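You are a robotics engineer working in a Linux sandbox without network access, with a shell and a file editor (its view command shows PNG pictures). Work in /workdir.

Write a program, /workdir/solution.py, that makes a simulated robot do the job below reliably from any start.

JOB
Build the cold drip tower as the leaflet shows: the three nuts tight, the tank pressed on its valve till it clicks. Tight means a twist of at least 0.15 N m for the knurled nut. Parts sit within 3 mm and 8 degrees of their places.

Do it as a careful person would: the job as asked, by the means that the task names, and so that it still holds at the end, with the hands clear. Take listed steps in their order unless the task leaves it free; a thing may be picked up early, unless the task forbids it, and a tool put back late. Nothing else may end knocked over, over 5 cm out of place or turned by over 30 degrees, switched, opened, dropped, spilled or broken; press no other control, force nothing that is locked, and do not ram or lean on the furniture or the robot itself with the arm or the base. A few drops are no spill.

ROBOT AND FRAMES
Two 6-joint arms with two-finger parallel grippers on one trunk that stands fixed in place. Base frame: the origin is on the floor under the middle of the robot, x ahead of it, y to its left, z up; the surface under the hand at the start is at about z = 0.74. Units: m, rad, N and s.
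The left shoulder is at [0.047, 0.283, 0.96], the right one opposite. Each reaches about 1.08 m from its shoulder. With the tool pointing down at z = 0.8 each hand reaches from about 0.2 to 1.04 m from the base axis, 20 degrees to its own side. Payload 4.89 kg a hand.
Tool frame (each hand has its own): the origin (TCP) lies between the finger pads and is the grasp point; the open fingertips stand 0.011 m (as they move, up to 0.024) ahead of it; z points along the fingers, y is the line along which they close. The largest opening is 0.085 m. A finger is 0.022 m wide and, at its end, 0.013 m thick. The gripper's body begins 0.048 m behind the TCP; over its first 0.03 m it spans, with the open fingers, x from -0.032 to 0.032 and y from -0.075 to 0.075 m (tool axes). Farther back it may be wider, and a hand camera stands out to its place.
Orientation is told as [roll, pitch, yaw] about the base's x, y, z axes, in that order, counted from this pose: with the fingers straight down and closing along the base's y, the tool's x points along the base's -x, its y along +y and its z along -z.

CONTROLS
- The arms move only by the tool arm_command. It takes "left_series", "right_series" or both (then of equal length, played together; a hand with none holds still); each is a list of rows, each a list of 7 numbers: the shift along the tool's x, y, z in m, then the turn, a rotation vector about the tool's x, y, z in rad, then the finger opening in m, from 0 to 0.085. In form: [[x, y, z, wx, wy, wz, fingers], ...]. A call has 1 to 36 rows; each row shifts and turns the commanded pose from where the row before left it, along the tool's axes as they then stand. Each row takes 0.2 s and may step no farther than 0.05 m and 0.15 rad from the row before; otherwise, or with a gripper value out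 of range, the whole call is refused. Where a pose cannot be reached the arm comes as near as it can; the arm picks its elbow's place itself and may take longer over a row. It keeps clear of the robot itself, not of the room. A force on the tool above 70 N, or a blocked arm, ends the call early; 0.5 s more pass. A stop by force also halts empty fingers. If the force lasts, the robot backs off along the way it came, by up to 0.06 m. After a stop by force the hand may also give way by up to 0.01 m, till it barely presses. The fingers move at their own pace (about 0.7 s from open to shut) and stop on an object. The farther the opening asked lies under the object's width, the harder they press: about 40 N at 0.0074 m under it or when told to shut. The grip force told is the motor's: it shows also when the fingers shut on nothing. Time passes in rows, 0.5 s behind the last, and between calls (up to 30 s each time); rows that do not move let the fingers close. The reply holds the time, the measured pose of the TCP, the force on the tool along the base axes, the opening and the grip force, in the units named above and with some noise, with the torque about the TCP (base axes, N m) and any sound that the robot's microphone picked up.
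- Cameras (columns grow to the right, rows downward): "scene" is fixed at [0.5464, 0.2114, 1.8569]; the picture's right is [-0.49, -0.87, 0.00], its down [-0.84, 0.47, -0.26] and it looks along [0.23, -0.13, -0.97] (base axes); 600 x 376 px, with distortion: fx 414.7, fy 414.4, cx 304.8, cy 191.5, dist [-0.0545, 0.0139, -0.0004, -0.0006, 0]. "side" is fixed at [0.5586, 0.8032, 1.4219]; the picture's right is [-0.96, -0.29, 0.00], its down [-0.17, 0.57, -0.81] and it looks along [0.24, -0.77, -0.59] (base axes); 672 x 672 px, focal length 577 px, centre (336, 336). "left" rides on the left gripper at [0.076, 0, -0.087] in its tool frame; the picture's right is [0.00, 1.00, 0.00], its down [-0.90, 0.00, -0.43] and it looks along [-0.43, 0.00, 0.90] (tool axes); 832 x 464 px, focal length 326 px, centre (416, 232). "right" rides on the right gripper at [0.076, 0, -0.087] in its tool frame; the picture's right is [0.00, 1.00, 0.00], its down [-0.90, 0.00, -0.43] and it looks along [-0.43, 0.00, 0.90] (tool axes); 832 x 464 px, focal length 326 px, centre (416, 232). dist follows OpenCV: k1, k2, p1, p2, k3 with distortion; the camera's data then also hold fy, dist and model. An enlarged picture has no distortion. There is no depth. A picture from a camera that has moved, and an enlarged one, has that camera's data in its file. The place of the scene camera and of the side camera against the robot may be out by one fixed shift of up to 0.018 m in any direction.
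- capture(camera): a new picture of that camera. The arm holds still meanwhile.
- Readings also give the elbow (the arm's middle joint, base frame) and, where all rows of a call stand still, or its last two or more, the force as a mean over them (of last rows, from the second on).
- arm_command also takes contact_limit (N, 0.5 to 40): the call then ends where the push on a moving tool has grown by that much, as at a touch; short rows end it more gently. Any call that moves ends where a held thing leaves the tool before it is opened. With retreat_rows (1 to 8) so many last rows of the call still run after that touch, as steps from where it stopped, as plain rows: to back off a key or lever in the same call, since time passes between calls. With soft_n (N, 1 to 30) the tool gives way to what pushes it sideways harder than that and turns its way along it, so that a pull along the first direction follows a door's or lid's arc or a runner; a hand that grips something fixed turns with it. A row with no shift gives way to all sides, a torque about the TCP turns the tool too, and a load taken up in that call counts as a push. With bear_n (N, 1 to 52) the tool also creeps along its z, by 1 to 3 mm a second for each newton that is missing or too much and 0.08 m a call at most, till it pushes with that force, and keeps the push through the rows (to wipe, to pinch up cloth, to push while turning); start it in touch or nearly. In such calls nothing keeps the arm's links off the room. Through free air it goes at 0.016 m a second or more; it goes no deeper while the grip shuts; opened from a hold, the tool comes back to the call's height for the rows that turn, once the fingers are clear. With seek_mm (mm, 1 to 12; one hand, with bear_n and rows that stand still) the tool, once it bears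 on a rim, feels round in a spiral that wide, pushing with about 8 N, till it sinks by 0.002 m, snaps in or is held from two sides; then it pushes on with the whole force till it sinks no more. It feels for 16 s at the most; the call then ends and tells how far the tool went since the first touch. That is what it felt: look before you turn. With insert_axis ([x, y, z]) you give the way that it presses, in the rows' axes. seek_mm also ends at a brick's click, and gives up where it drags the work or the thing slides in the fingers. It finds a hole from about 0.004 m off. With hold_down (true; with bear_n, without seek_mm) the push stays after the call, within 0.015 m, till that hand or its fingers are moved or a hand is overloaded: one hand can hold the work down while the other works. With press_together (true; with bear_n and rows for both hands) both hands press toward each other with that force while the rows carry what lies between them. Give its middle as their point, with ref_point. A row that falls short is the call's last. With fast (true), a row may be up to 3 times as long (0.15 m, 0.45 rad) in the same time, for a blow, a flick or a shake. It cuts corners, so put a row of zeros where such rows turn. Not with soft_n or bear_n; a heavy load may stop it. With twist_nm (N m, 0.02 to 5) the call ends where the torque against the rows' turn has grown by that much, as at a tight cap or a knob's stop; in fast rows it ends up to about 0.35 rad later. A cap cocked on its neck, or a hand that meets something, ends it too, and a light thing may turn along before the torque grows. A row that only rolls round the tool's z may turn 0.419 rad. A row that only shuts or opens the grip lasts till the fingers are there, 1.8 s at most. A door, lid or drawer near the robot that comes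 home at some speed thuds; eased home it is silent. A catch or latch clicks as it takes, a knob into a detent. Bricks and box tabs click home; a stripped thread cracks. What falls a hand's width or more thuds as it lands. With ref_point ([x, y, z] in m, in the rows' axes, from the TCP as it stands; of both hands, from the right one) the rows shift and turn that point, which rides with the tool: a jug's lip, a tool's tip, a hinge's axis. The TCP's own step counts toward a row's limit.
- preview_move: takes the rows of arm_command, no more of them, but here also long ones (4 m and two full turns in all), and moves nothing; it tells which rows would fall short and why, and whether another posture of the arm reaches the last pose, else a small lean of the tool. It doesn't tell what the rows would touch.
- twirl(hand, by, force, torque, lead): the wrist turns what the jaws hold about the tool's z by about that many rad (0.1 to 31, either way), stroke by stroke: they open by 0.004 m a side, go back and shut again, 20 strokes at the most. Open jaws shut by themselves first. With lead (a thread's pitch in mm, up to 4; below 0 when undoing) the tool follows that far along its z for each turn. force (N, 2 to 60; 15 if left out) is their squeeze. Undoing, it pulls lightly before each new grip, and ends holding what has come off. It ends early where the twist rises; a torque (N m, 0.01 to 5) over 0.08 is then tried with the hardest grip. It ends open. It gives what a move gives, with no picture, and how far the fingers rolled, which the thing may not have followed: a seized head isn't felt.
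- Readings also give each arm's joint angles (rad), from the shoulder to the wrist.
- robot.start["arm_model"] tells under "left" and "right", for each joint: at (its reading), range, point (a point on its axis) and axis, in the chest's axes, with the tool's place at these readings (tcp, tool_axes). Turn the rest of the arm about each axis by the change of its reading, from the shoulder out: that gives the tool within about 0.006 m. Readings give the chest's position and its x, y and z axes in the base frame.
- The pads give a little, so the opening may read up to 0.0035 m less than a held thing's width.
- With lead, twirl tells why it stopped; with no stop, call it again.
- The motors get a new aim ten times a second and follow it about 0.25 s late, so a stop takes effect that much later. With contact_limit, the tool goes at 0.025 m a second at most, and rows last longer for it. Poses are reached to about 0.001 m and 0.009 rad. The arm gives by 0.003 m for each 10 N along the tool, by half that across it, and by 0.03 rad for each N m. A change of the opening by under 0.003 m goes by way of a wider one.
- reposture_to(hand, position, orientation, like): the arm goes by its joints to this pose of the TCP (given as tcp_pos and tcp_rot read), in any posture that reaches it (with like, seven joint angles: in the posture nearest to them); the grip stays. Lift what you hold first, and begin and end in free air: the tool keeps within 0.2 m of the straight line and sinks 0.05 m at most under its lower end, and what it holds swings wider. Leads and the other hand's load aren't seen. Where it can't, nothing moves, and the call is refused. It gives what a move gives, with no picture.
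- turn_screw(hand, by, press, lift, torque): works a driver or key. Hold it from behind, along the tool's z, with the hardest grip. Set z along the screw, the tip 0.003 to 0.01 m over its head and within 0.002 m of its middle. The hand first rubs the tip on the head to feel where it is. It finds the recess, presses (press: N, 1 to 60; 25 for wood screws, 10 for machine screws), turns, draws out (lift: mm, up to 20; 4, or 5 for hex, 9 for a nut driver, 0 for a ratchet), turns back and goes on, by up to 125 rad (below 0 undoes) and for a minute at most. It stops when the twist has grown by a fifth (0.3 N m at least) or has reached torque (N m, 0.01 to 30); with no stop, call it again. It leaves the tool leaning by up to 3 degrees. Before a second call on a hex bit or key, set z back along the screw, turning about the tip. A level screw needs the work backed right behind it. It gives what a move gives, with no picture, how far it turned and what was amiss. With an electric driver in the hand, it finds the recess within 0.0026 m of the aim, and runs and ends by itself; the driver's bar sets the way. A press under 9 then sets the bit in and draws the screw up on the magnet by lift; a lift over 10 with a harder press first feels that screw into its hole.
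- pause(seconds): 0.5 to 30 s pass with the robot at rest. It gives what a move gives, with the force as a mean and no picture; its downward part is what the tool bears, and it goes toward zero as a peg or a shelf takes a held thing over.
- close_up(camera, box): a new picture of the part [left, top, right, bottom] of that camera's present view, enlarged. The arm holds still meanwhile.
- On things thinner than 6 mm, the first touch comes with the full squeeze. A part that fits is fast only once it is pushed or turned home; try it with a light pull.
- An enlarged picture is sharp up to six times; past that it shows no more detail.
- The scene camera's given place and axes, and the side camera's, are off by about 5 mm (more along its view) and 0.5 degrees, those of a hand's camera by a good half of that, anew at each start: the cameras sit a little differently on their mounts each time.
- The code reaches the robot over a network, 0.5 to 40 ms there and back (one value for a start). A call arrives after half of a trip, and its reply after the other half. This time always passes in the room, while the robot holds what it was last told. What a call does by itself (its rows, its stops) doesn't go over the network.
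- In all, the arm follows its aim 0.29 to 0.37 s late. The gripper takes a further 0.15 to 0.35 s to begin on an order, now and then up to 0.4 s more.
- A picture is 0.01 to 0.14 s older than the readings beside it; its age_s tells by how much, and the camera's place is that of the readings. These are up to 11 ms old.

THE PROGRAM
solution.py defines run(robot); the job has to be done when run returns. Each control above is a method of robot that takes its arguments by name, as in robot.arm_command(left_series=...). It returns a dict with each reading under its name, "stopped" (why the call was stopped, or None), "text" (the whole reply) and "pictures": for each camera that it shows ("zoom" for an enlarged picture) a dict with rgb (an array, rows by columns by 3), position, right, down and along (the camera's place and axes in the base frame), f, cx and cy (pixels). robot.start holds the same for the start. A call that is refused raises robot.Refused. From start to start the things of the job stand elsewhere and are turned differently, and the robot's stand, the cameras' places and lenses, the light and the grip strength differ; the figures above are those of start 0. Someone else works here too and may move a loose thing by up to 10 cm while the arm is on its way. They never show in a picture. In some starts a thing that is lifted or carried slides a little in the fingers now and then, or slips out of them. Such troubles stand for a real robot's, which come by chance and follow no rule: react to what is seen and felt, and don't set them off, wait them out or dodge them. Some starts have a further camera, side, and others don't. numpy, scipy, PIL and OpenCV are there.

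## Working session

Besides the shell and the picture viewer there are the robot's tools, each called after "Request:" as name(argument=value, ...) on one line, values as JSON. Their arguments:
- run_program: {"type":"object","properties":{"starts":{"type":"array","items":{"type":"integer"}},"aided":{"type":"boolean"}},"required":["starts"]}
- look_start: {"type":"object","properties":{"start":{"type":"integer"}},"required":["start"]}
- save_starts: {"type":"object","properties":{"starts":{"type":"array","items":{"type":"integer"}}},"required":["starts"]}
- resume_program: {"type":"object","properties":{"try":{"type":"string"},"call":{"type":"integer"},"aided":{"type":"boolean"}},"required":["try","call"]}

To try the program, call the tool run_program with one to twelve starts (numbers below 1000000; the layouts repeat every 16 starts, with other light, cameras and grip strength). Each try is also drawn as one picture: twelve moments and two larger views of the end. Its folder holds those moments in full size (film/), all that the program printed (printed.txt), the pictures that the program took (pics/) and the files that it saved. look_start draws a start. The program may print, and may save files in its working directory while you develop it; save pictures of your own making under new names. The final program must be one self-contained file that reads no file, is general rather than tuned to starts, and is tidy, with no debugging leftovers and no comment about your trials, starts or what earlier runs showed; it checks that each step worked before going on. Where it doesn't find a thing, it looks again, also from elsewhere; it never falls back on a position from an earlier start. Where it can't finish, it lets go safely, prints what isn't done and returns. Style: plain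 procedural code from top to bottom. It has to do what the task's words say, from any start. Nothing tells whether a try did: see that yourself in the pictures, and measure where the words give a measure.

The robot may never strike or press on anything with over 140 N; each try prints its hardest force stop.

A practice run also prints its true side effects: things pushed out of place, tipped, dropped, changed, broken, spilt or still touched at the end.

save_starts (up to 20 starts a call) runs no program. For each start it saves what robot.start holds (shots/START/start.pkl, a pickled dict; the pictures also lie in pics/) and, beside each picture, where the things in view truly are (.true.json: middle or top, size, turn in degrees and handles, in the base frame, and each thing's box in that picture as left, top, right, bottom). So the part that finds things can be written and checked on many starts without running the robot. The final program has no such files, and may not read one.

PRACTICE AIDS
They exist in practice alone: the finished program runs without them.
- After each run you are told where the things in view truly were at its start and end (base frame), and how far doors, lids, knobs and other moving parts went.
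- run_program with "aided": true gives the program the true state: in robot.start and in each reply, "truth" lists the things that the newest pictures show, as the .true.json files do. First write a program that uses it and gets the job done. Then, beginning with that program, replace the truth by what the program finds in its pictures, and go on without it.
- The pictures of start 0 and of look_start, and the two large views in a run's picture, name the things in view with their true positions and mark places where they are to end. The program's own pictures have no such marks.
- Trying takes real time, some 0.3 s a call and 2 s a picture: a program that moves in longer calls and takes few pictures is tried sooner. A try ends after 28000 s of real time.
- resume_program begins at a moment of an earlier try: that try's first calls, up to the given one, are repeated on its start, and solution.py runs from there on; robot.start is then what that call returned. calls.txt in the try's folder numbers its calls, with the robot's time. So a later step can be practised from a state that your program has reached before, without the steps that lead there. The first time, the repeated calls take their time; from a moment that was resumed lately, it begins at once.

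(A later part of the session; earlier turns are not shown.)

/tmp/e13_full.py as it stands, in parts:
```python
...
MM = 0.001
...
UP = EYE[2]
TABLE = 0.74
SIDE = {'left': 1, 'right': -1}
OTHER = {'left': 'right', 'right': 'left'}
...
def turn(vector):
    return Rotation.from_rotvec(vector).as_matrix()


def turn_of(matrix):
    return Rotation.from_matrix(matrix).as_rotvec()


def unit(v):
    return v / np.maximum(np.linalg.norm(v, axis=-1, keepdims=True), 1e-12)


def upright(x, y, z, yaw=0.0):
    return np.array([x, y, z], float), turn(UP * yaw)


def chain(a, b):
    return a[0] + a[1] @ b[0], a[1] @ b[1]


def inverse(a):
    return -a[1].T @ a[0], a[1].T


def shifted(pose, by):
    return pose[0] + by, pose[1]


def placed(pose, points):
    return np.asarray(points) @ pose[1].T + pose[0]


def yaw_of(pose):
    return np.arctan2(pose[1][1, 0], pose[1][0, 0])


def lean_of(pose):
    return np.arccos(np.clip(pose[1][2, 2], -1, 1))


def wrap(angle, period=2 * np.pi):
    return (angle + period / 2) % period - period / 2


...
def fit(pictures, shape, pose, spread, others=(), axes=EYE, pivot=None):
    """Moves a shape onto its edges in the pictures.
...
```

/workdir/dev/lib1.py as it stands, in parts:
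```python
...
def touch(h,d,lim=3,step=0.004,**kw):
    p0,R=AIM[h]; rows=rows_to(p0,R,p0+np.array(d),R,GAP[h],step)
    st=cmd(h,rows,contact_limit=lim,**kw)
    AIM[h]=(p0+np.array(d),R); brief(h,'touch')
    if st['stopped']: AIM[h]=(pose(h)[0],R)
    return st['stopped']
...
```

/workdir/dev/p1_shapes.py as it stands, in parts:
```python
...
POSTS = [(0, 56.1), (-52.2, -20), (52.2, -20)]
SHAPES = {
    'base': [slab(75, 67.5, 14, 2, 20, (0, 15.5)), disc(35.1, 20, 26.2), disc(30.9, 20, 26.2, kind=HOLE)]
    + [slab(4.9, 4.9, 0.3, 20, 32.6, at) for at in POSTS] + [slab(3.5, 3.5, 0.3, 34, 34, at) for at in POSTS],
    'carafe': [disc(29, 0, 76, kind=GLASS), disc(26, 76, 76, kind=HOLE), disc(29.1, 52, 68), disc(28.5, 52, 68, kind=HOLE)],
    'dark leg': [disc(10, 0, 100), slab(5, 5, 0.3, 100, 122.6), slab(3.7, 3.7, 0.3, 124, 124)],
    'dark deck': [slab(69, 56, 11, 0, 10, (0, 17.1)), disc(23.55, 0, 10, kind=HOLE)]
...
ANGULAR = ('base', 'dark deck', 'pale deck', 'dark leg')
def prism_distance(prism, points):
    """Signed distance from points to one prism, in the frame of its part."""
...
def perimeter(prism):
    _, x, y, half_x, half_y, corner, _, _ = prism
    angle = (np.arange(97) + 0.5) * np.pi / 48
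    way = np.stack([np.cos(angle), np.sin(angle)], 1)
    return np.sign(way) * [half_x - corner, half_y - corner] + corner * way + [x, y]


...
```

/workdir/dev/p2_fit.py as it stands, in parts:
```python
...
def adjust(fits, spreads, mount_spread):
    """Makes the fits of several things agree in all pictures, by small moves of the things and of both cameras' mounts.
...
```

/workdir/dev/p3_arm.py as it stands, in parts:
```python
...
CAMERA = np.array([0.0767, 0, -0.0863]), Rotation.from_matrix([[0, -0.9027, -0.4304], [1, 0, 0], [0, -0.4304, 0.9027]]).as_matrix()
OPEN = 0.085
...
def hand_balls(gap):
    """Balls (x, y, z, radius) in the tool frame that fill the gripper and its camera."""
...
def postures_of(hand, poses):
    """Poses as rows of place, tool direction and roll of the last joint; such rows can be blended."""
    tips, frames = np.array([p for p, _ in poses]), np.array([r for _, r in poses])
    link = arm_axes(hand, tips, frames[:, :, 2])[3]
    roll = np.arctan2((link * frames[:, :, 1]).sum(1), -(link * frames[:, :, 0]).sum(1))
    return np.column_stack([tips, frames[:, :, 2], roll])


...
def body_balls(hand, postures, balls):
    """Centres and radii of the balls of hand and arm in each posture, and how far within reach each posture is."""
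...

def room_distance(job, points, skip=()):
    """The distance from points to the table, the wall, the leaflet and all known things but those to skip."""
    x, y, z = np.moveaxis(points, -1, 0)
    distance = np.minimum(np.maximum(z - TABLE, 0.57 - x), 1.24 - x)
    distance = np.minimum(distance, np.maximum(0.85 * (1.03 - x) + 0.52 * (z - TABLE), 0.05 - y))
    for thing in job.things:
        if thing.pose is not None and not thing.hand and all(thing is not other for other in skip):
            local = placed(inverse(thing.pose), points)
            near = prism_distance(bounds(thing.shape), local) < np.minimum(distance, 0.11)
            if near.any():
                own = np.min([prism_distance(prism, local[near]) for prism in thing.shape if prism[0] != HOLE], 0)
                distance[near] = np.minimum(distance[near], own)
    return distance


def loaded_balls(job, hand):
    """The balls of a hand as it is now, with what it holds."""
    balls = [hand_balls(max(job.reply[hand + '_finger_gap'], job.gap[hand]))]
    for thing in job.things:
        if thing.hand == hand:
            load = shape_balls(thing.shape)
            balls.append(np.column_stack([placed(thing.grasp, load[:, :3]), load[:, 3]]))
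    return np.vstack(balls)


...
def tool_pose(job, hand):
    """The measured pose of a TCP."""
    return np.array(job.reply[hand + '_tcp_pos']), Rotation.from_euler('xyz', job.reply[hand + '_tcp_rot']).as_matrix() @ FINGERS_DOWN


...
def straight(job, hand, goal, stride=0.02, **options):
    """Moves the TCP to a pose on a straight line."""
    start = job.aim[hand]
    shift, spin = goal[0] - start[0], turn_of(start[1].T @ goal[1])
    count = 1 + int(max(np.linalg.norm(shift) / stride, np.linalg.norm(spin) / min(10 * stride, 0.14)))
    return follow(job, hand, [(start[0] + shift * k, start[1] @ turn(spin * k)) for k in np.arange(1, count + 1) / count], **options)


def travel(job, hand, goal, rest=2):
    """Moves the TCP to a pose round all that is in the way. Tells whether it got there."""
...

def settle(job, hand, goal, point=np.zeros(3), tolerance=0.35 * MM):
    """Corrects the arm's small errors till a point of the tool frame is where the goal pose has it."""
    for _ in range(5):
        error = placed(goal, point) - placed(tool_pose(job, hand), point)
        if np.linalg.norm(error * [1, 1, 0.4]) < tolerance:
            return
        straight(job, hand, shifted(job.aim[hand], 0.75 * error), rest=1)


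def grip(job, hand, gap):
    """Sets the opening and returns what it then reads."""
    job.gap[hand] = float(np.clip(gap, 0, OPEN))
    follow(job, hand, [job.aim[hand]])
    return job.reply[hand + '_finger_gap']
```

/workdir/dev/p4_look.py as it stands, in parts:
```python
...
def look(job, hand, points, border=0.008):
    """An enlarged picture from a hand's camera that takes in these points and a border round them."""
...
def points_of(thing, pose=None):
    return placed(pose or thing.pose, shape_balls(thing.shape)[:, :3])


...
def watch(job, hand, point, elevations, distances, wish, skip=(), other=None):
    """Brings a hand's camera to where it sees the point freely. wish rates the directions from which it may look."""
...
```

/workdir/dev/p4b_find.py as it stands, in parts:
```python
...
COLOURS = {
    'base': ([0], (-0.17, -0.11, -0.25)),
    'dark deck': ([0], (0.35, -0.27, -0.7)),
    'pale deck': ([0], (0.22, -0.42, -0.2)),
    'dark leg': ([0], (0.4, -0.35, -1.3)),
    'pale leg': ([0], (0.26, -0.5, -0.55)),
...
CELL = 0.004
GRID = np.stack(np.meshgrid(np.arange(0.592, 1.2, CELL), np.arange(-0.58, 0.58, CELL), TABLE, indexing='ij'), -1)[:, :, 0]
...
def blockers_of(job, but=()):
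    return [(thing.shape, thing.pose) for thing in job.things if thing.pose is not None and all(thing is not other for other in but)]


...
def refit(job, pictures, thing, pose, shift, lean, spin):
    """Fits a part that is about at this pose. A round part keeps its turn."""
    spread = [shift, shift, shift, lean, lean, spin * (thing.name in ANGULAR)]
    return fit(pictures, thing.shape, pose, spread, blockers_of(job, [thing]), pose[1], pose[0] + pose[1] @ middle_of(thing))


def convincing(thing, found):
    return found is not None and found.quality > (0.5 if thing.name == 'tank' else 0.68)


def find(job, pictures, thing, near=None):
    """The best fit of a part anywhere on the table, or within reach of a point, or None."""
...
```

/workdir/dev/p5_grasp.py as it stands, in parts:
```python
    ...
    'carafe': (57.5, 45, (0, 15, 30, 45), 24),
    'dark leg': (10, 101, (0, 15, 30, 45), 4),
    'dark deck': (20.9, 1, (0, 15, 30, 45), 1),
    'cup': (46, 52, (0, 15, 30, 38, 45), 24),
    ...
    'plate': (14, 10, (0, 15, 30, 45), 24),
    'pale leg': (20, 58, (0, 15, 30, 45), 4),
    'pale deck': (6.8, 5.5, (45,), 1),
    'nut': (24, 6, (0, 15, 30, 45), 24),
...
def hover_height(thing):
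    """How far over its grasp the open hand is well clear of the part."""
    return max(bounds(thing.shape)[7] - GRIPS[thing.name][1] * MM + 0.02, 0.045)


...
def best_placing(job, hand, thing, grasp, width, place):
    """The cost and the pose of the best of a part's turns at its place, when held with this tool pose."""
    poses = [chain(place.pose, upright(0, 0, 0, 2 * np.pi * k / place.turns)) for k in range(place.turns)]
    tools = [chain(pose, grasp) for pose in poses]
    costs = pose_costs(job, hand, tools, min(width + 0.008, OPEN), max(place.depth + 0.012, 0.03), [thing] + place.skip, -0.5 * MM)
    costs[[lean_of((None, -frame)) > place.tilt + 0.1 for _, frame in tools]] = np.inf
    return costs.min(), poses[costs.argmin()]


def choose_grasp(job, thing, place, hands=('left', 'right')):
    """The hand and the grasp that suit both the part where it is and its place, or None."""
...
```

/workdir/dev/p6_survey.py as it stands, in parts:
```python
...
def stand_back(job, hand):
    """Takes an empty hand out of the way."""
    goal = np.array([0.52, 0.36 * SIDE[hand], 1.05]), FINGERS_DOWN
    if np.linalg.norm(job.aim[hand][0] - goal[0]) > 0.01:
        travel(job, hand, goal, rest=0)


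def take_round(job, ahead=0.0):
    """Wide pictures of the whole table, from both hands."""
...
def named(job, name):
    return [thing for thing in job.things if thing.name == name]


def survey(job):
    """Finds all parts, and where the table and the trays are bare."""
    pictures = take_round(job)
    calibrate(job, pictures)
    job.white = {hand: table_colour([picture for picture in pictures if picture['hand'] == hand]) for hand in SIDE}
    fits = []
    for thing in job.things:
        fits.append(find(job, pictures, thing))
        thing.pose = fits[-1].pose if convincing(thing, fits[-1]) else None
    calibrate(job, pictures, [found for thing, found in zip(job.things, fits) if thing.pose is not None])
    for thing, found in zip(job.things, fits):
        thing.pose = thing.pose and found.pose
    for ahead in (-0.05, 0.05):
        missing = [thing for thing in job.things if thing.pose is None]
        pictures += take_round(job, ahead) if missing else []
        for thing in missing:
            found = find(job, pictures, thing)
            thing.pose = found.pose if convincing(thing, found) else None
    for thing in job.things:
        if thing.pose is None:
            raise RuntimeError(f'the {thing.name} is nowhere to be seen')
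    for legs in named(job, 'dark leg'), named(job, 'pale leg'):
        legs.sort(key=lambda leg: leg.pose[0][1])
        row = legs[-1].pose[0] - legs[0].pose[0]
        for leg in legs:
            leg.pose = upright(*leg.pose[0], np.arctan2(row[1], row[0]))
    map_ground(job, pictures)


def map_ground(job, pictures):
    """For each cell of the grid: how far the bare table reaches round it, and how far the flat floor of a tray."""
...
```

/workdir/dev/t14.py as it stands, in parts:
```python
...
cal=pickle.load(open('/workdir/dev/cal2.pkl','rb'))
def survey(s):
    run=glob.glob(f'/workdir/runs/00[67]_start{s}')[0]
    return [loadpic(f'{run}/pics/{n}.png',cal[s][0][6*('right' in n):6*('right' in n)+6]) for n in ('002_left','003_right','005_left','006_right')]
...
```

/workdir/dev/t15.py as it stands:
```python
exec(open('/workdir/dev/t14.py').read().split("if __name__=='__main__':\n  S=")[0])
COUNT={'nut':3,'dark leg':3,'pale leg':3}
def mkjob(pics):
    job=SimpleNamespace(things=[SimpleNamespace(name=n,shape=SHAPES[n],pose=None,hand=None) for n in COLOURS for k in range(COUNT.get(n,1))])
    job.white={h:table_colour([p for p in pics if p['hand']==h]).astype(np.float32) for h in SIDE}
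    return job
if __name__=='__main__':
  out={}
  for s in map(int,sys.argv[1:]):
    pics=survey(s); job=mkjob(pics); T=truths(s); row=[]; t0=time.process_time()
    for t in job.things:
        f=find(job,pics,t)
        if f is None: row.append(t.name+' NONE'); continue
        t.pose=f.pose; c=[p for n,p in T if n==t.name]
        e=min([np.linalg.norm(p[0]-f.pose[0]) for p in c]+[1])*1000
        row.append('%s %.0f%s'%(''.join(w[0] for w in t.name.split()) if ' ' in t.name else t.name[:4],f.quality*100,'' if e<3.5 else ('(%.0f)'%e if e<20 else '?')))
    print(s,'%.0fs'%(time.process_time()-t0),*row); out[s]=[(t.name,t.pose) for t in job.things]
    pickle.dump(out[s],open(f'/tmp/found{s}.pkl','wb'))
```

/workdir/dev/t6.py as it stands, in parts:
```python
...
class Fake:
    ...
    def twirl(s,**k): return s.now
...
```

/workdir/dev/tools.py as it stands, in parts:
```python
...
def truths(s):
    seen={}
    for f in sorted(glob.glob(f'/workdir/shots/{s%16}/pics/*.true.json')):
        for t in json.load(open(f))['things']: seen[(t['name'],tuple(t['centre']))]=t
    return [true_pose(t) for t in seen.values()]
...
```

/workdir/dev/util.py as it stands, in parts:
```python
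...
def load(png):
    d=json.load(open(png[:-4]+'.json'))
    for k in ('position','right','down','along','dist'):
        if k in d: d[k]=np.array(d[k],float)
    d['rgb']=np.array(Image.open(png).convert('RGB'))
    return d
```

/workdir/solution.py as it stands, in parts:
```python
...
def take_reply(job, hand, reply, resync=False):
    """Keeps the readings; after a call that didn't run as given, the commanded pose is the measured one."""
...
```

View /workdir/pics/m1.png

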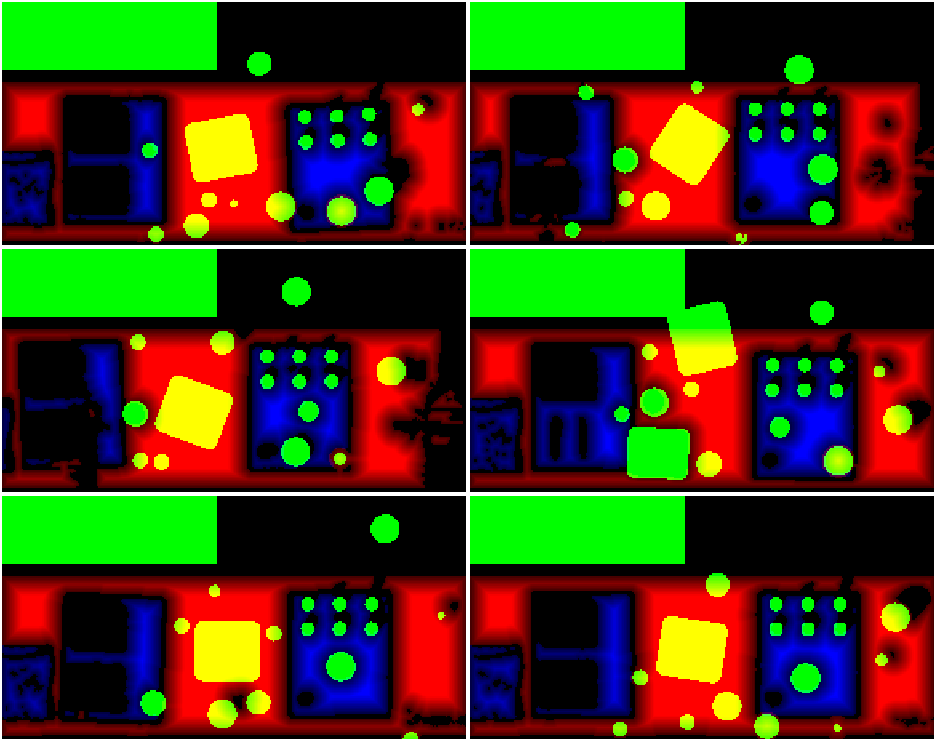

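```bash
cd /workdir; python3 - <<'E'
s=open('dev/p3_arm.py').read()
a=s.index('def settle('); b=s.index('def grip(')
s=s[:a]+'''def settle(job, hand, goal, point=np.zeros(3)):
    """Corrects the arm's small errors till the tool is turned as the goal has it, with a point of its frame in place."""
    for _ in range(5):
        now = tool_pose(job, hand)
        error, spin = placed(goal, point) - placed(now, point), turn_of(goal[1] @ now[1].T)
        if np.linalg.norm(error * [1, 1, 0.4]) < 0.35 * MM and np.linalg.norm(spin) < 0.005:
            return
        frame = turn(0.75 * spin) @ job.aim[hand][1]
        straight(job, hand, (placed(job.aim[hand], point) + 0.75 * error - frame @ point, frame), rest=1)


'''+s[b:]
open('dev/p3_arm.py','w').write(s)
E
cat > dev/p7_handle.py <<'E'
# ---------------------------------------------------------------- places, and measuring a part against its place

def place_on(supports, height, depth, force, turns=24, at=(0, 0), tilt=1.0):
    """A place on one part or on three legs: its height over them and the length of the joint in mm, and the push allowed."""
    return SimpleNamespace(supports=supports, seat=np.array([*at, height]) * MM, depth=depth * MM, force=force, turns=turns, tilt=tilt)


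def place_at(pose, turns):
    """A place on the table or on a tray."""
    return SimpleNamespace(supports=[], pose=pose, depth=0.0, force=6, turns=turns, tilt=1.0)


def seat_of(place):
    """The pose that a part has in its place, as the supports now stand."""
    points = np.array([placed(support.pose, place.seat) for support in place.supports])
    if len(points) == 3:
        posts = np.column_stack([POSTS, np.zeros(3)]) * MM
        own, seen = posts - posts.mean(0), points - points.mean(0)
        yaw = np.arctan2(np.cross(own, seen)[:, 2].sum(), (own * seen).sum())
        return upright(*(points.mean(0) - turn(UP * yaw) @ posts.mean(0)), yaw)
    return upright(*points[0], yaw_of(place.supports[0].pose)) if len(points) else place.pose


def target_for(thing, place):
    """The part's pose in its place, in the fitting turn that is nearest to its present one."""
    seat = seat_of(place)
    off = wrap(yaw_of(thing.pose) - yaw_of(seat), 2 * np.pi / place.turns) if place.turns < 24 else 0
    return upright(*seat[0], yaw_of(thing.pose) - off)


def fit_held(job, pictures, thing):
    """Fits a part in the fingers, where it may have slid or swung round the line of the grip."""
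    centre, axes = tool_pose(job, thing.hand)
    spread = [2.5 * MM, 0.7 * MM, 3 * MM, 0.02, 0.08, 0.03]
    found = fit(pictures, thing.shape, thing.pose, spread, blockers_of(job, [thing]), axes, centre)
    for swing in (-0.25, 0.25, -0.5, 0.5, 0):
        if not convincing(thing, found):
            pose = chain((centre, axes @ turn([0, swing, 0])), thing.grasp)
            other = fit(pictures, thing.shape, pose, np.array(spread) * 1.5, blockers_of(job, [thing]), axes, centre)
            found = other if other.quality > found.quality else found
    return found


def measure(job, thing, place, hands):
    """Looks at a part and its supports from these hands and corrects their poses. Tells whether the part was seen."""
    tower = [other for other in job.things if other.built]
    anchors = [other for other in tower if other.name in ANGULAR[:3]][-1:] if place.supports else []
    parts = anchors + [support for support in place.supports if all(support is not anchor for anchor in anchors)]
    points = np.vstack([points_of(other) for other in [thing] + parts])
    pictures = [look(job, hand, points[points[:, 2] > thing.pose[0][2] - 0.06]) for hand in hands]
    own = fit_held(job, pictures, thing) if thing.hand else refit(job, pictures, thing, thing.pose, 1.5 * MM, 0.03, 0.02)
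    if not convincing(thing, own):
        return False
    thing.pose, pairs = own.pose, [(thing, own)]
    for other in parts:
        whole = any(other is anchor for anchor in anchors)
        found = refit(job, pictures, other, other.pose, (1.5 if whole else 0.7) * MM, 0.003, 0.02)
        if convincing(other, found):
            change = chain(found.pose, inverse(other.pose))
            for member in tower if whole else [other]:
                member.pose = chain(change, member.pose)
            pairs.append((other, found))
    spreads = [[MM, MM, MM, 0.02, 0.02, 0.02]] + [[MM, MM, MM, 0.003, 0.003, 0.02]] * (len(pairs) - 1)
    adjust([found for _, found in pairs], spreads, MOUNT_SPREAD / 8)
    for other, found in pairs:
        other.pose = found.pose
    if thing.hand:
        thing.grasp = chain(inverse(tool_pose(job, thing.hand)), thing.pose)
    return True


def look_again(job, thing):
    """Searches the table for a part that isn't where it was."""
    pictures = []
    for ahead in (0, -0.05, 0.05):
        pictures += take_round(job, ahead)
        found = find(job, pictures, thing)
        if convincing(thing, found):
            thing.pose = found.pose
            return
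    raise RuntimeError(f'the {thing.name} is nowhere to be seen')


# ---------------------------------------------------------------- picking up and putting in

def holds(job, thing):
    """Tells whether the part is still between the fingers; if it isn't, it counts as loose again."""
    if thing.hand and job.reply[thing.hand + '_finger_gap'] < thing.width - 0.007:
        thing.hand = None
    return thing.hand is not None


def pick_up(job, thing, hand, option):
    """Looks at a part from close by and takes it with the chosen grasp. Tells whether it has it."""
    stand_back(job, OTHER[hand])
    job.gap[hand], rise = option.opening, UP * hover_height(thing)
    if not travel(job, hand, shifted(chain(thing.pose, option.pose), rise)):
        stand_back(job, hand)
        return False
    pictures = [look(job, hand, points_of(thing), 0.012)]
    found = max((refit(job, pictures, thing, thing.pose, *spread) for spread in ((1.5 * MM, 0.005, 0.03), (4 * MM, 0.12, 0.1))),
                key=lambda one: one.quality - 0.04 * (lean_of(one.pose) > 0.01))
    if not convincing(thing, found):
        look_again(job, thing)
        return False
    thing.pose = found.pose
    goal = chain(thing.pose, option.pose)
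    straight(job, hand, shifted(goal, rise), rest=1)
    stopped = straight(job, hand, shifted(goal, 0.007 * UP), 0.005, rest=1, contact_limit=4)
    if not stopped:
        settle(job, hand, shifted(goal, 0.007 * UP))
        straight(job, hand, shifted(job.aim[hand], -0.007 * UP), 0.002, contact_limit=3)
    if tool_pose(job, hand)[0][2] < goal[0][2] + 0.003:
        gap = grip(job, hand, option.width - 0.011)
        if abs(gap + 0.002 - option.width) < 0.0045:
            thing.hand, thing.width, thing.grasp = hand, option.width, chain(inverse(tool_pose(job, hand)), thing.pose)
            thing.grasp[0][1] = inverse(option.pose)[0][1]
            straight(job, hand, shifted(job.aim[hand], 0.035 * UP), 0.005)
            return True
        grip(job, hand, option.opening)
    straight(job, hand, shifted(goal, rise), 0.008)
    return False


def let_go(job, thing):
    """Opens the fingers and lifts them clear."""
    hand, thing.hand = thing.hand, None
    grip(job, hand, thing.width + (0.005 if thing.name in ('sieve', 'pale deck') else 0.009))
    straight(job, hand, shifted(job.aim[hand], UP * hover_height(thing)), 0.008, rest=1)


def bring_over(job, thing, place):
    """Carries a part to just over its place and measures it there. Returns the hands whose cameras see it, or None."""
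    hand = thing.hand
    for _ in range(3):
        place.pose = seat_of(place)
        cost, pose = best_placing(job, hand, thing, inverse(thing.grasp), thing.width, place)
        goal = chain(pose, inverse(thing.grasp))
        stand_back(job, OTHER[hand])
        if cost == np.inf or not travel(job, hand, shifted(goal, UP * (place.depth + 0.014))) or not holds(job, thing):
            return None
        joint, hands = pose[0] + UP * (place.depth + 0.005), [hand]
        own = unit((chain(goal, CAMERA)[0] - joint) * [1, 1, 0])
        lifts = postures_of(hand, [shifted(goal, UP * z) for z in (0, place.depth + 0.03, hover_height(thing))])
        centres, radii, _ = body_balls(hand, lifts, hand_balls(thing.width + 0.009))
        if place.supports and watch(job, OTHER[hand], joint, (12, 22), (0.28, 0.34), lambda way: np.linalg.norm(np.cross(way, own), axis=1),
                                    other=(centres.reshape(-1, 3), np.tile(radii, 3))):
            hands.append(OTHER[hand])
        if measure(job, thing, place, hands) and lean_of(thing.pose) < 0.09:
            return hands
    return None


def line_up(job, thing, place, aside=(0, 0, 0)):
    """Holds a part upright and straight over its place, close above the first touch."""
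    goal = chain(shifted(target_for(thing, place), UP * (place.depth + 0.0025) + aside), inverse(thing.grasp))
    straight(job, thing.hand, shifted(goal, UP * max(job.aim[thing.hand][0][2] - goal[0][2], 0)), 0.005)
    straight(job, thing.hand, goal, 0.004, rest=1)
    settle(job, thing.hand, goal, thing.grasp[0])


def lower(job, thing, place):
    """Lowers a part till it bears. Returns how far over its place it stopped."""
    drop = thing.pose[0][2] - seat_of(place)[0][2] + 0.005
    straight(job, thing.hand, shifted(job.aim[thing.hand], -UP * drop), 0.0012, rest=1, contact_limit=place.force)
    return thing.pose[0][2] - seat_of(place)[0][2]


def put_in(job, thing, place, hands):
    """Sets a held part into its place; where it catches, it is lifted, measured anew and tried a little to one side."""
    for attempt in range(6):
        aside = turn(UP * 2.2 * attempt)[0] * 0.9 * MM * (attempt > 1)
        line_up(job, thing, place, aside)
        if not holds(job, thing):
            return False
        if place.supports and measure(job, thing, place, hands):
            line_up(job, thing, place, aside)
        if lower(job, thing, place) < max(0.003, 0.4 * place.depth):
            return True
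        straight(job, thing.hand, shifted(job.aim[thing.hand], UP * (seat_of(place)[0][2] + place.depth + 0.006 - thing.pose[0][2])), 0.003)
        measure(job, thing, place, hands)
    return False


E
cat > dev/p8_steps.py <<'E'
# ---------------------------------------------------------------- making room

def spots_for(job, thing, yaw, floors):
    """The poses in which a part would stand wholly on one of these floors, each a map of room and a height."""
    rim = placed(upright(0, 0, 0, yaw), [(x, y, 0) for x, y in perimeter(max(thing.shape, key=lambda prism: prism[3]))[::4]])
    rim = np.vstack([rim, rim / 2, [[0, 0, 0]]])
    cells = np.argwhere((np.abs(GRID[::3, ::3, 1]) < 0.5) & (GRID[::3, ::3, 0] < 0.9)) * 3
    poses = []
    for room, height in floors:
        under = np.clip(cells[:, None] + np.round(rim[:, :2] / CELL).astype(int), 0, np.array(room.shape) - 1)
        poses += [upright(*GRID[i, j, :2], height, yaw) for i, j in cells[room[under[..., 0], under[..., 1]].min(1) > 0.007]]
    return poses


def gap_between(thing, pose, other):
    """About how far a part in this pose would be from another, seen from above."""
    points = placed(inverse(pose), points_of(other))
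    return prism_distance(max(thing.shape, key=lambda prism: prism[3])[:6] + (-1, 1), points).min()


def set_aside(job, thing):
    """Stands a part on a free spot that a hand reaches from straight above."""
    base, turns = job.things[0], 24 if thing.name not in ANGULAR and 'leg' not in thing.name else 1
    poses = spots_for(job, thing, yaw_of(thing.pose), [(job.table_room, TABLE), (job.tray_room, TABLE + 0.005)])
    spots, size = np.array([pose[0] for pose in poses]), max(prism[3] for prism in thing.shape)
    room = room_distance(job, spots + 0.021 * UP, [thing], floor=False) - size
    from_site = np.linalg.norm(spots - placed(job.site, [0, 0.015, 0]), axis=1) - size
    costs = 2 * np.clip(1 - room / 0.06, 0, 1) + 3 * np.clip(1 - from_site / 0.2, 0, 1) + 5 * np.abs(spots[:, 0] - 0.72)
    costs += np.linalg.norm(spots - thing.pose[0], axis=1)
    tried = []
    for k in np.argsort(costs):
        if room[k] > 0.012 and from_site[k] > 0.1 and len(tried) < 8 and all(np.linalg.norm(spots[k] - spot) > 0.04 for spot in tried):
            tried.append(spots[k])
            if move(job, thing, place_at(poses[k], turns)):
                return
    raise RuntimeError(f'the {thing.name} cannot be moved')


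def awkward_parts(job, steps, site):
    """The parts that would be under the base or out of the hands' reach, if the tower were built on this site."""
    base, poses = job.things[0], [thing.pose for thing in job.things]
    awkward = [thing for thing, _ in steps if gap_between(base, site, thing) < 0.012]
    base.pose = site
    for thing in awkward:
        thing.pose = None
    for thing, place in steps:
        place.pose = seat_of(place)
        if thing.pose is not None and choose_grasp(job, thing, place) is None:
            awkward.append(thing)
        thing.pose = place.pose
    for thing, pose in zip(job.things, poses):
        thing.pose = pose
    return awkward


def choose_site(job, steps):
    """A pose for the base where both hands can work on the tower, and the parts that must make way for it."""
    base, options = job.things[0], []
    sites = [pose for pose in spots_for(job, base, -np.pi / 2, [(job.table_room, TABLE)]) if 0.675 < pose[0][0] < 0.775]
    costs = np.zeros(len(sites))
    for k, site in enumerate(sites):
        costs[k] = 4 * abs(site[0][0] - 0.735) + 3 * abs(site[0][1] - 0.04)
        for thing, _ in steps:
            away = thing.pose[0] - site[0]
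            if abs(away[1]) < 0.2:
                gap = gap_between(base, site, thing)
                crowding = 1 if gap < 0.012 else 0.6 * max(1 - gap / 0.08, away[0] > 0 and abs(away[1]) < 0.09)
                costs[k] += crowding * (3 if thing.name == 'valve' or 'deck' in thing.name else 1)
    for k in np.argsort(costs):
        if len(options) < 3 and all(np.linalg.norm(sites[k][0] - site[0]) > 0.03 for site, _ in options):
            options.append((sites[k], awkward_parts(job, steps, sites[k])))
            if not options[-1][1]:
                break
    if not options:
        raise RuntimeError('there is no room for the tower')
    return min(options, key=lambda option: sum(3 if thing.name == 'valve' or 'deck' in thing.name else 1 for thing in option[1]))


# ---------------------------------------------------------------- the steps of the leaflet

def tighten(job, nut):
    return True


def press_home(job, tank):
    return True


def move(job, thing, place):
    """Takes a part to a place and checks that it sits there. Tells whether it does."""
    for _ in range(5):
        if not holds(job, thing):
            place.pose = seat_of(place)
            choice = choose_grasp(job, thing, place)
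            if choice is None:
                return False
            if not pick_up(job, thing, *choice):
                continue
        hands = bring_over(job, thing, place)
        if hands and put_in(job, thing, place, hands):
            fast = not place.supports or {'nut': tighten, 'tank': press_home}.get(thing.name, holds)(job, thing)
            let_go(job, thing)
            thing.pose = target_for(thing, place)
            if measure(job, thing, place, hands) and fast:
                if np.linalg.norm(thing.pose[0] - seat_of(place)[0]) < (0.003 if place.supports else 0.008) and lean_of(thing.pose) < 0.08:
                    return True
        elif holds(job, thing):
            return False
        else:
            look_again(job, thing)
    return False


def leaflet_steps(job):
    """Each part with its place, in the order of the leaflet."""
    base, carafe, dark_deck, cup, sieve, plate, pale_deck, valve, tank, lid = (named(job, name)[0] for name in (
        'base', 'carafe', 'dark deck', 'cup', 'sieve', 'plate', 'pale deck', 'valve', 'tank', 'lid'))
    dark_legs, pale_legs = (sorted(named(job, name), key=lambda leg: -leg.pose[0][1]) for name in ('dark leg', 'pale leg'))
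    steps = [(carafe, place_on([base], 20, 6.2, 6))]
    steps += [(leg, place_on([base], 20, 14, 12, 4, post)) for leg, post in zip(dark_legs, POSTS)]
    steps += [(dark_deck, place_on(dark_legs, 100, 24, 4, 1)), (cup, place_on([dark_deck], -14.3, 24.3, 5)),
              (sieve, place_on([cup], 5, 61, 3, tilt=0)), (plate, place_on([cup], 60.4, 5.6, 4))]
    steps += [(leg, place_on([under], 110, 14, 12, 4)) for leg, under in zip(pale_legs, dark_legs)]
    steps += [(pale_deck, place_on(pale_legs, 85, 22, 4, 1))]
    steps += [(nut, place_on([leg], 95, 12, 3, tilt=0)) for nut, leg in zip(named(job, 'nut'), pale_legs)]
    return steps + [(valve, place_on([pale_deck], -10.4, 20.4, 5)), (tank, place_on([valve], 31.8, 9.6, 5)),
                    (lid, place_on([tank], 70.7, 5.8, 4))]


def build(job):
    survey(job)
    base, steps = job.things[0], leaflet_steps(job)
    job.site, awkward = choose_site(job, steps)
    for thing in awkward:
        set_aside(job, thing)
    for thing, place in [(base, place_at(job.site, 1))] + steps:
        for _ in range(3):
            if move(job, thing, place):
                break
            set_aside(job, thing)
        else:
            raise RuntimeError(f'the {thing.name} does not go into its place')
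        thing.built = True
        print(f'The {thing.name} is in place.')


def run(robot):
    names = [name for name in COLOURS for _ in range(3 if name in ('dark leg', 'pale leg', 'nut') else 1)]
    job = SimpleNamespace(robot=robot, reply=robot.start, gap={hand: OPEN for hand in SIDE}, mount={hand: np.zeros(6) for hand in SIDE},
                          things=[SimpleNamespace(name=name, shape=SHAPES[name], pose=None, hand=None, built=False) for name in names])
    job.aim = {hand: tool_pose(job, hand) for hand in SIDE}
    try:
        build(job)
    except (RuntimeError, robot.Refused) as trouble:
        print(f'Stopped: {trouble}. Not in place:', ', '.join(thing.name for thing in job.things if not thing.built))
    for hand in SIDE:
        stand_back(job, hand)
E
python3 - <<'E'
s=open('/workdir/dev/p3_arm.py').read()
s=s.replace('''def room_distance(job, points, skip=()):
    """The distance from points to the table, the wall, the leaflet and all known things but those to skip."""
    x, y, z = np.moveaxis(points, -1, 0)
    distance = np.minimum(np.maximum(z - TABLE, 0.57 - x), 1.24 - x)
''','''def room_distance(job, points, skip=(), floor=True):
    """The distance from points to the table, the wall, the leaflet and all known things but those to skip."""
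    x, y, z = np.moveaxis(points, -1, 0)
    distance = np.minimum(np.maximum(z - TABLE if floor else 1, 0.57 - x), 1.24 - x)
''').replace("np.minimum(distance, 0.11)","np.minimum(distance, 0.14)")
open('/workdir/dev/p3_arm.py','w').write(s)
s=open('/workdir/dev/p5_grasp.py').read()
s=s.replace("[thing] + place.skip,","[thing] + place.supports * (thing.name == 'sieve'),")
open('/workdir/dev/p5_grasp.py','w').write(s)
E
```

```text
(no output)
```

```bash
cd /workdir; python3 - <<'E'
s=open('/workdir/dev/p8_steps.py').read()
s=s.replace("base, turns = job.things[0], 24 if thing.name not in ANGULAR and 'leg' not in thing.name else 1\n    ","")
s=s.replace("place_at(poses[k], turns)","place_at(poses[k], 1 if 'deck' in thing.name else 24)")
open('/workdir/dev/p8_steps.py','w').write(s)
E
cat > dev/dbg.py <<'E'


import pickle, time, os, traceback
JOB = [None]
START = int(os.getcwd().split('start')[-1]) if 'start' in os.getcwd() else 0
NAMES={'tower base':'base','coffee carafe':'carafe','filter cup':'cup','filter sieve':'sieve','shower plate':'plate','drip valve':'valve','tank lid':'lid','knurled nut':'nut'}
def log(*a):
    with open('log.txt','a') as f: print('%4.0f'%(JOB[0].reply.get('time_s',0) if JOB[0] else 0),*a,file=f)
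def mm(v,n=1): return '['+' '.join('%.*f'%(n,x*1000) for x in np.ravel(v))+']'
def ps(p): return '-' if p is None else '%s y%.1f l%.1f'%(mm(p[0]),np.degrees(yaw_of(p)),np.degrees(lean_of(p)))
def extra(r):
    return [l[:150] for l in r['text'].split('\n') if l and not l.startswith(('left_','right_','chest','time_s','left joints','right joints'))]
def brief(job,h,tag=''):
    st=job.reply
    log('   ',tag,h[0],mm(st[h+'_tcp_pos']),'F',st[h+'_wrist_force'],'T',st[h+'_wrist_torque'],'gap',st[h+'_finger_gap'],st[h+'_finger_force'],extra(st))
def truth(job,thing):
    ts=[t for t in job.reply.get('truth',[]) if NAMES.get(t['name'],t['name'])==thing.name]
    if not ts or thing.pose is None: return ''
    t=min(ts,key=lambda t:np.linalg.norm(np.array(t['centre'])-thing.pose[0]-0.03*UP)); yaw=np.radians(t['yaw'])
    p=np.array([t['centre'][0],t['centre'][1],t['foot_top_z'][0]])-turn(UP*yaw)@[0,{'base':15.5,'dark deck':17.1,'pale deck':17.1}.get(thing.name,0)*MM,0]
    return 'TRUE%s y%.0f l%.0f'%(mm(p-thing.pose[0]),t['yaw'],t['tilt']) if np.linalg.norm(p-thing.pose[0])<0.03 else ''
def wrapf(name,after,before=None):
    f=globals()[name]
    def g(*a,**k):
        m=before(*a,**k) if before else None
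        r=f(*a,**k); after(r,m,*a,**k); return r
    globals()[name]=g
Q=[]
wrapf('convincing',lambda r,m,thing,found:Q.append('%s%.0f'%(thing.name[0],found.quality*100 if found else 0)))
def qs():
    s=' '.join(Q); Q.clear(); return s
def _take(r,m,job,hand,reply,resync=False):
    JOB[0]=job
    e=[l for l in extra(reply) if ('heard' in l or 'left the tool' in l or 'short by' in l or ('stopped' in l and 'contact' not in l and 'touch' not in l))]
    if e: log('    !',hand,e)
wrapf('take_reply',_take)
def _survey(r,m,job):
    log('SURVEY',qs(),'cpu %.0f'%time.process_time(),mm(job.mount['left']),mm(job.mount['right']))
    pickle.dump(dict(things=[(t.name,t.pose) for t in job.things],mount=job.mount,white=job.white,table_room=job.table_room,tray_room=job.tray_room),open('survey.pkl','wb'))
wrapf('survey',_survey)
wrapf('choose_site',lambda r,m,job,steps:log('SITE',ps(r[0]),[t.name for t in r[1]],'cpu %.0f'%time.process_time()))
wrapf('move',lambda r,m,job,thing,place:log('  =>',r,thing.name,ps(thing.pose),'seat',mm(thing.pose[0]-seat_of(place)[0])),lambda job,thing,place:log('== MOVE',thing.name,ps(thing.pose),'to',ps(seat_of(place))))
wrapf('pick_up',lambda r,m,job,thing,hand,o:log('  pick',r,hand,'tilt %.0f'%np.degrees(o.tilt),qs(),'gap',job.reply[hand+'_finger_gap'],job.reply[hand+'_finger_force'],'d',mm(thing.pose[0]-m[0]-0.035*UP*r)),lambda job,thing,hand,o:thing.pose)
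wrapf('travel',lambda r,m,job,hand,goal,**k:r or log('    ! travel failed',hand,mm(goal[0]),job.reply.get('stopped')))
wrapf('watch',lambda r,m,*a,**k:r or log('    ! watch failed'))
wrapf('look_again',lambda r,m,job,thing:log('  look_again',thing.name,qs(),ps(thing.pose)))
PICS=[]
wrapf('look',lambda r,m,*a,**k:PICS.append(r))
NREC=[0]
def _measure(r,m,job,thing,place,hands):
    NREC[0]+=1; tgt=target_for(thing,place)
    log('  meas%d'%NREC[0],r,qs(),'moved',mm(thing.pose[0]-m[0][0]),'seat moved',mm(tgt[0]-m[1][0]),'off',mm(thing.pose[0]-tgt[0]),'y%.1f l%.1f'%(np.degrees(wrap(yaw_of(thing.pose)-yaw_of(tgt))),np.degrees(lean_of(thing.pose))),truth(job,thing))
    pickle.dump(dict(pics=[dict(p,image=cv2.imencode('.jpg',p['image'].round().astype(np.uint8),[1,95])[1]) for p in PICS[-len(hands):]],index=[t is thing for t in job.things].index(True),before=m[2],things=[(t.name,t.pose,t.hand) for t in job.things]),open('rec%03d.pkl'%NREC[0],'wb')); PICS.clear()
wrapf('measure',_measure,lambda job,thing,place,hands:(thing.pose,seat_of(place),[t.pose for t in job.things]))
wrapf('lower',lambda r,m,job,thing,place:log('  lower',mm(thing.pose[0]-seat_of(place)[0]),'from',mm(m),'F',job.reply.get((thing.hand or 'left')+'_wrist_force'),'stop' if job.reply['stopped'] else 'free'),lambda job,thing,place:thing.pose[0]-seat_of(place)[0])
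_run=run
def run(robot):
    try: _run(robot)
    except Exception: log(traceback.format_exc()); print('EXCEPTION')
    log('END cpu %.0f'%time.process_time())
E
cat > dev/x1.py <<'E'
def tighten(job,nut):
    h=nut.hand; o=OTHER[h]; z0=tool_pose(job,h)[0][2]
    log('    nut in hand',mm(nut.grasp[0]))
    for k in range(5):
        r=job.robot.twirl(hand=h,by=6.28 if k<1 else 30,lead=1.25,torque=0.2); take_reply(job,h,r,True); brief(job,h,'twirl dz %.1f'%((tool_pose(job,h)[0][2]-z0)*1000))
        look(job,o,points_of(nut),0.02)
        if r['stopped'] or 'twist' in r['text']: break
    return True
def press_home(job,tank):
    h=tank.hand
    for lim in (10,20,30,40):
        straight(job,h,shifted(job.aim[h],-UP*0.02),stride=0.001,contact_limit=lim); brief(job,h,'press %d'%lim)
        if 'heard' in job.reply['text']: break
    look(job,OTHER[h],points_of(tank),0.03)
    return True
E
cat > dev/mk.sh <<'E'
#!/bin/bash
cd /workdir; cat dev/p[0-8]*_*.py "$@" > solution.py; python3 -c "compile(open('solution.py').read(),'s','exec')"
E
chmod +x dev/mk.sh; sed -i 's/p\[0-5\]/p[0-8]/' dev/tools.py; sed -i 's/def survey(s)/def old_survey(s)/' dev/t14.py; sed -i 's/pics=survey(s)/pics=old_survey(s)/' dev/t15.py; dev/mk.sh dev/dbg.py dev/x1.py
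cat > dev/t16.py <<'E'
exec(open('/workdir/dev/t15.py').read().split("if __name__=='__main__':\n  out={}\n  for s in map")[0])
for s in map(int,sys.argv[1:]):
    pics=old_survey(s); job=mkjob(pics)
    for t,(k,q) in zip(job.things,pickle.load(open(f'/tmp/found{s}.pkl','rb'))):
        c=[p for n,p in truths(s) if n==k]; t.pose=c[0] if k in('plate','sieve') else q; t.built=False
        if 'leg' in k: t.pose=upright(*q[0],-np.pi/2)
    map_ground(job,pics); t0=time.process_time()
    steps=leaflet_steps(job); site,aw=choose_site(job,steps)
    print(s,(site[0]*1000).round(),[(t.name,*(t.pose[0][:2]*1000).round().astype(int).tolist()) for t in aw],'%.0fs'%(time.process_time()-t0))
E
(python3 dev/t16.py 0 1 2 3 4 5 6 7 > /tmp/o1 2>&1 &  python3 dev/t16.py 8 9 10 11 12 13 14 15 > /tmp/o2 2>&1; wait); cat /tmp/o1 /tmp/o2
```

```text
0 [772.  80. 740.] [('nut', 704, 61), ('nut', 828, 210)] 9s
1 [760.   8. 740.] [('nut', 629, 323), ('nut', 972, 289)] 10s
2 [772.  68. 740.] [('sieve', 814, -497), ('nut', 799, -103)] 10s
3 [772.   8. 740.] [('nut', 1020, 12)] 9s
4 [772.  32. 740.] [('nut', 1003, 18), ('tank', 1090, -116)] 10s
5 [772.  44. 740.] [('nut', 989, 28), ('nut', 934, -20)] 10s
6 [772.  56. 740.] [('nut', 706, -3), ('nut', 985, 363)] 11s
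7 [736.  56. 740.] [('nut', 967, 239), ('tank', 1093, -156)] 9s
8 [772. 176. 740.] [('nut', 869, 224), ('nut', 929, 203)] 9s
9 [772.  -4. 740.] [('nut', 909, 196)] 9s
10 [ 676. -496.  740.] [('carafe', 772, -491), ('dark deck', 858, 330), ('nut', 942, 130), ('nut', 785, 199)] 6s
11 [736.  56. 740.] [] 4s
12 [748. -52. 740.] [('cup', 683, -62), ('nut', 874, 129), ('nut', 855, -100)] 9s
13 [676.  32. 740.] [('nut', 899, 36), ('lid', 1115, -305)] 9s
14 [772. -28. 740.] [('nut', 634, 36)] 12s
15 [772.  44. 740.] [('nut', 721, 21), ('nut', 827, -90), ('tank', 1124, -430)] 11s
```

```bash
cd /workdir; sed -i 's/if 0.675 < pose\[0\]\[0\] < 0.775\]/if 0.675 < pose[0][0] < 0.775 and abs(pose[0][1]) < 0.25]/' dev/p8_steps.py; dev/mk.sh dev/dbg.py dev/x1.py; python3 dev/t16.py 10
```

```text
Traceback (most recent call last):
  File "/workdir/dev/t16.py", line 8, in <module>
    steps=leaflet_steps(job); site,aw=choose_site(job,steps)
                                      ~~~~~~~~~~~^^^^^^^^^^^
  File "<string>", line 74, in choose_site
RuntimeError: there is no room for the tower
```

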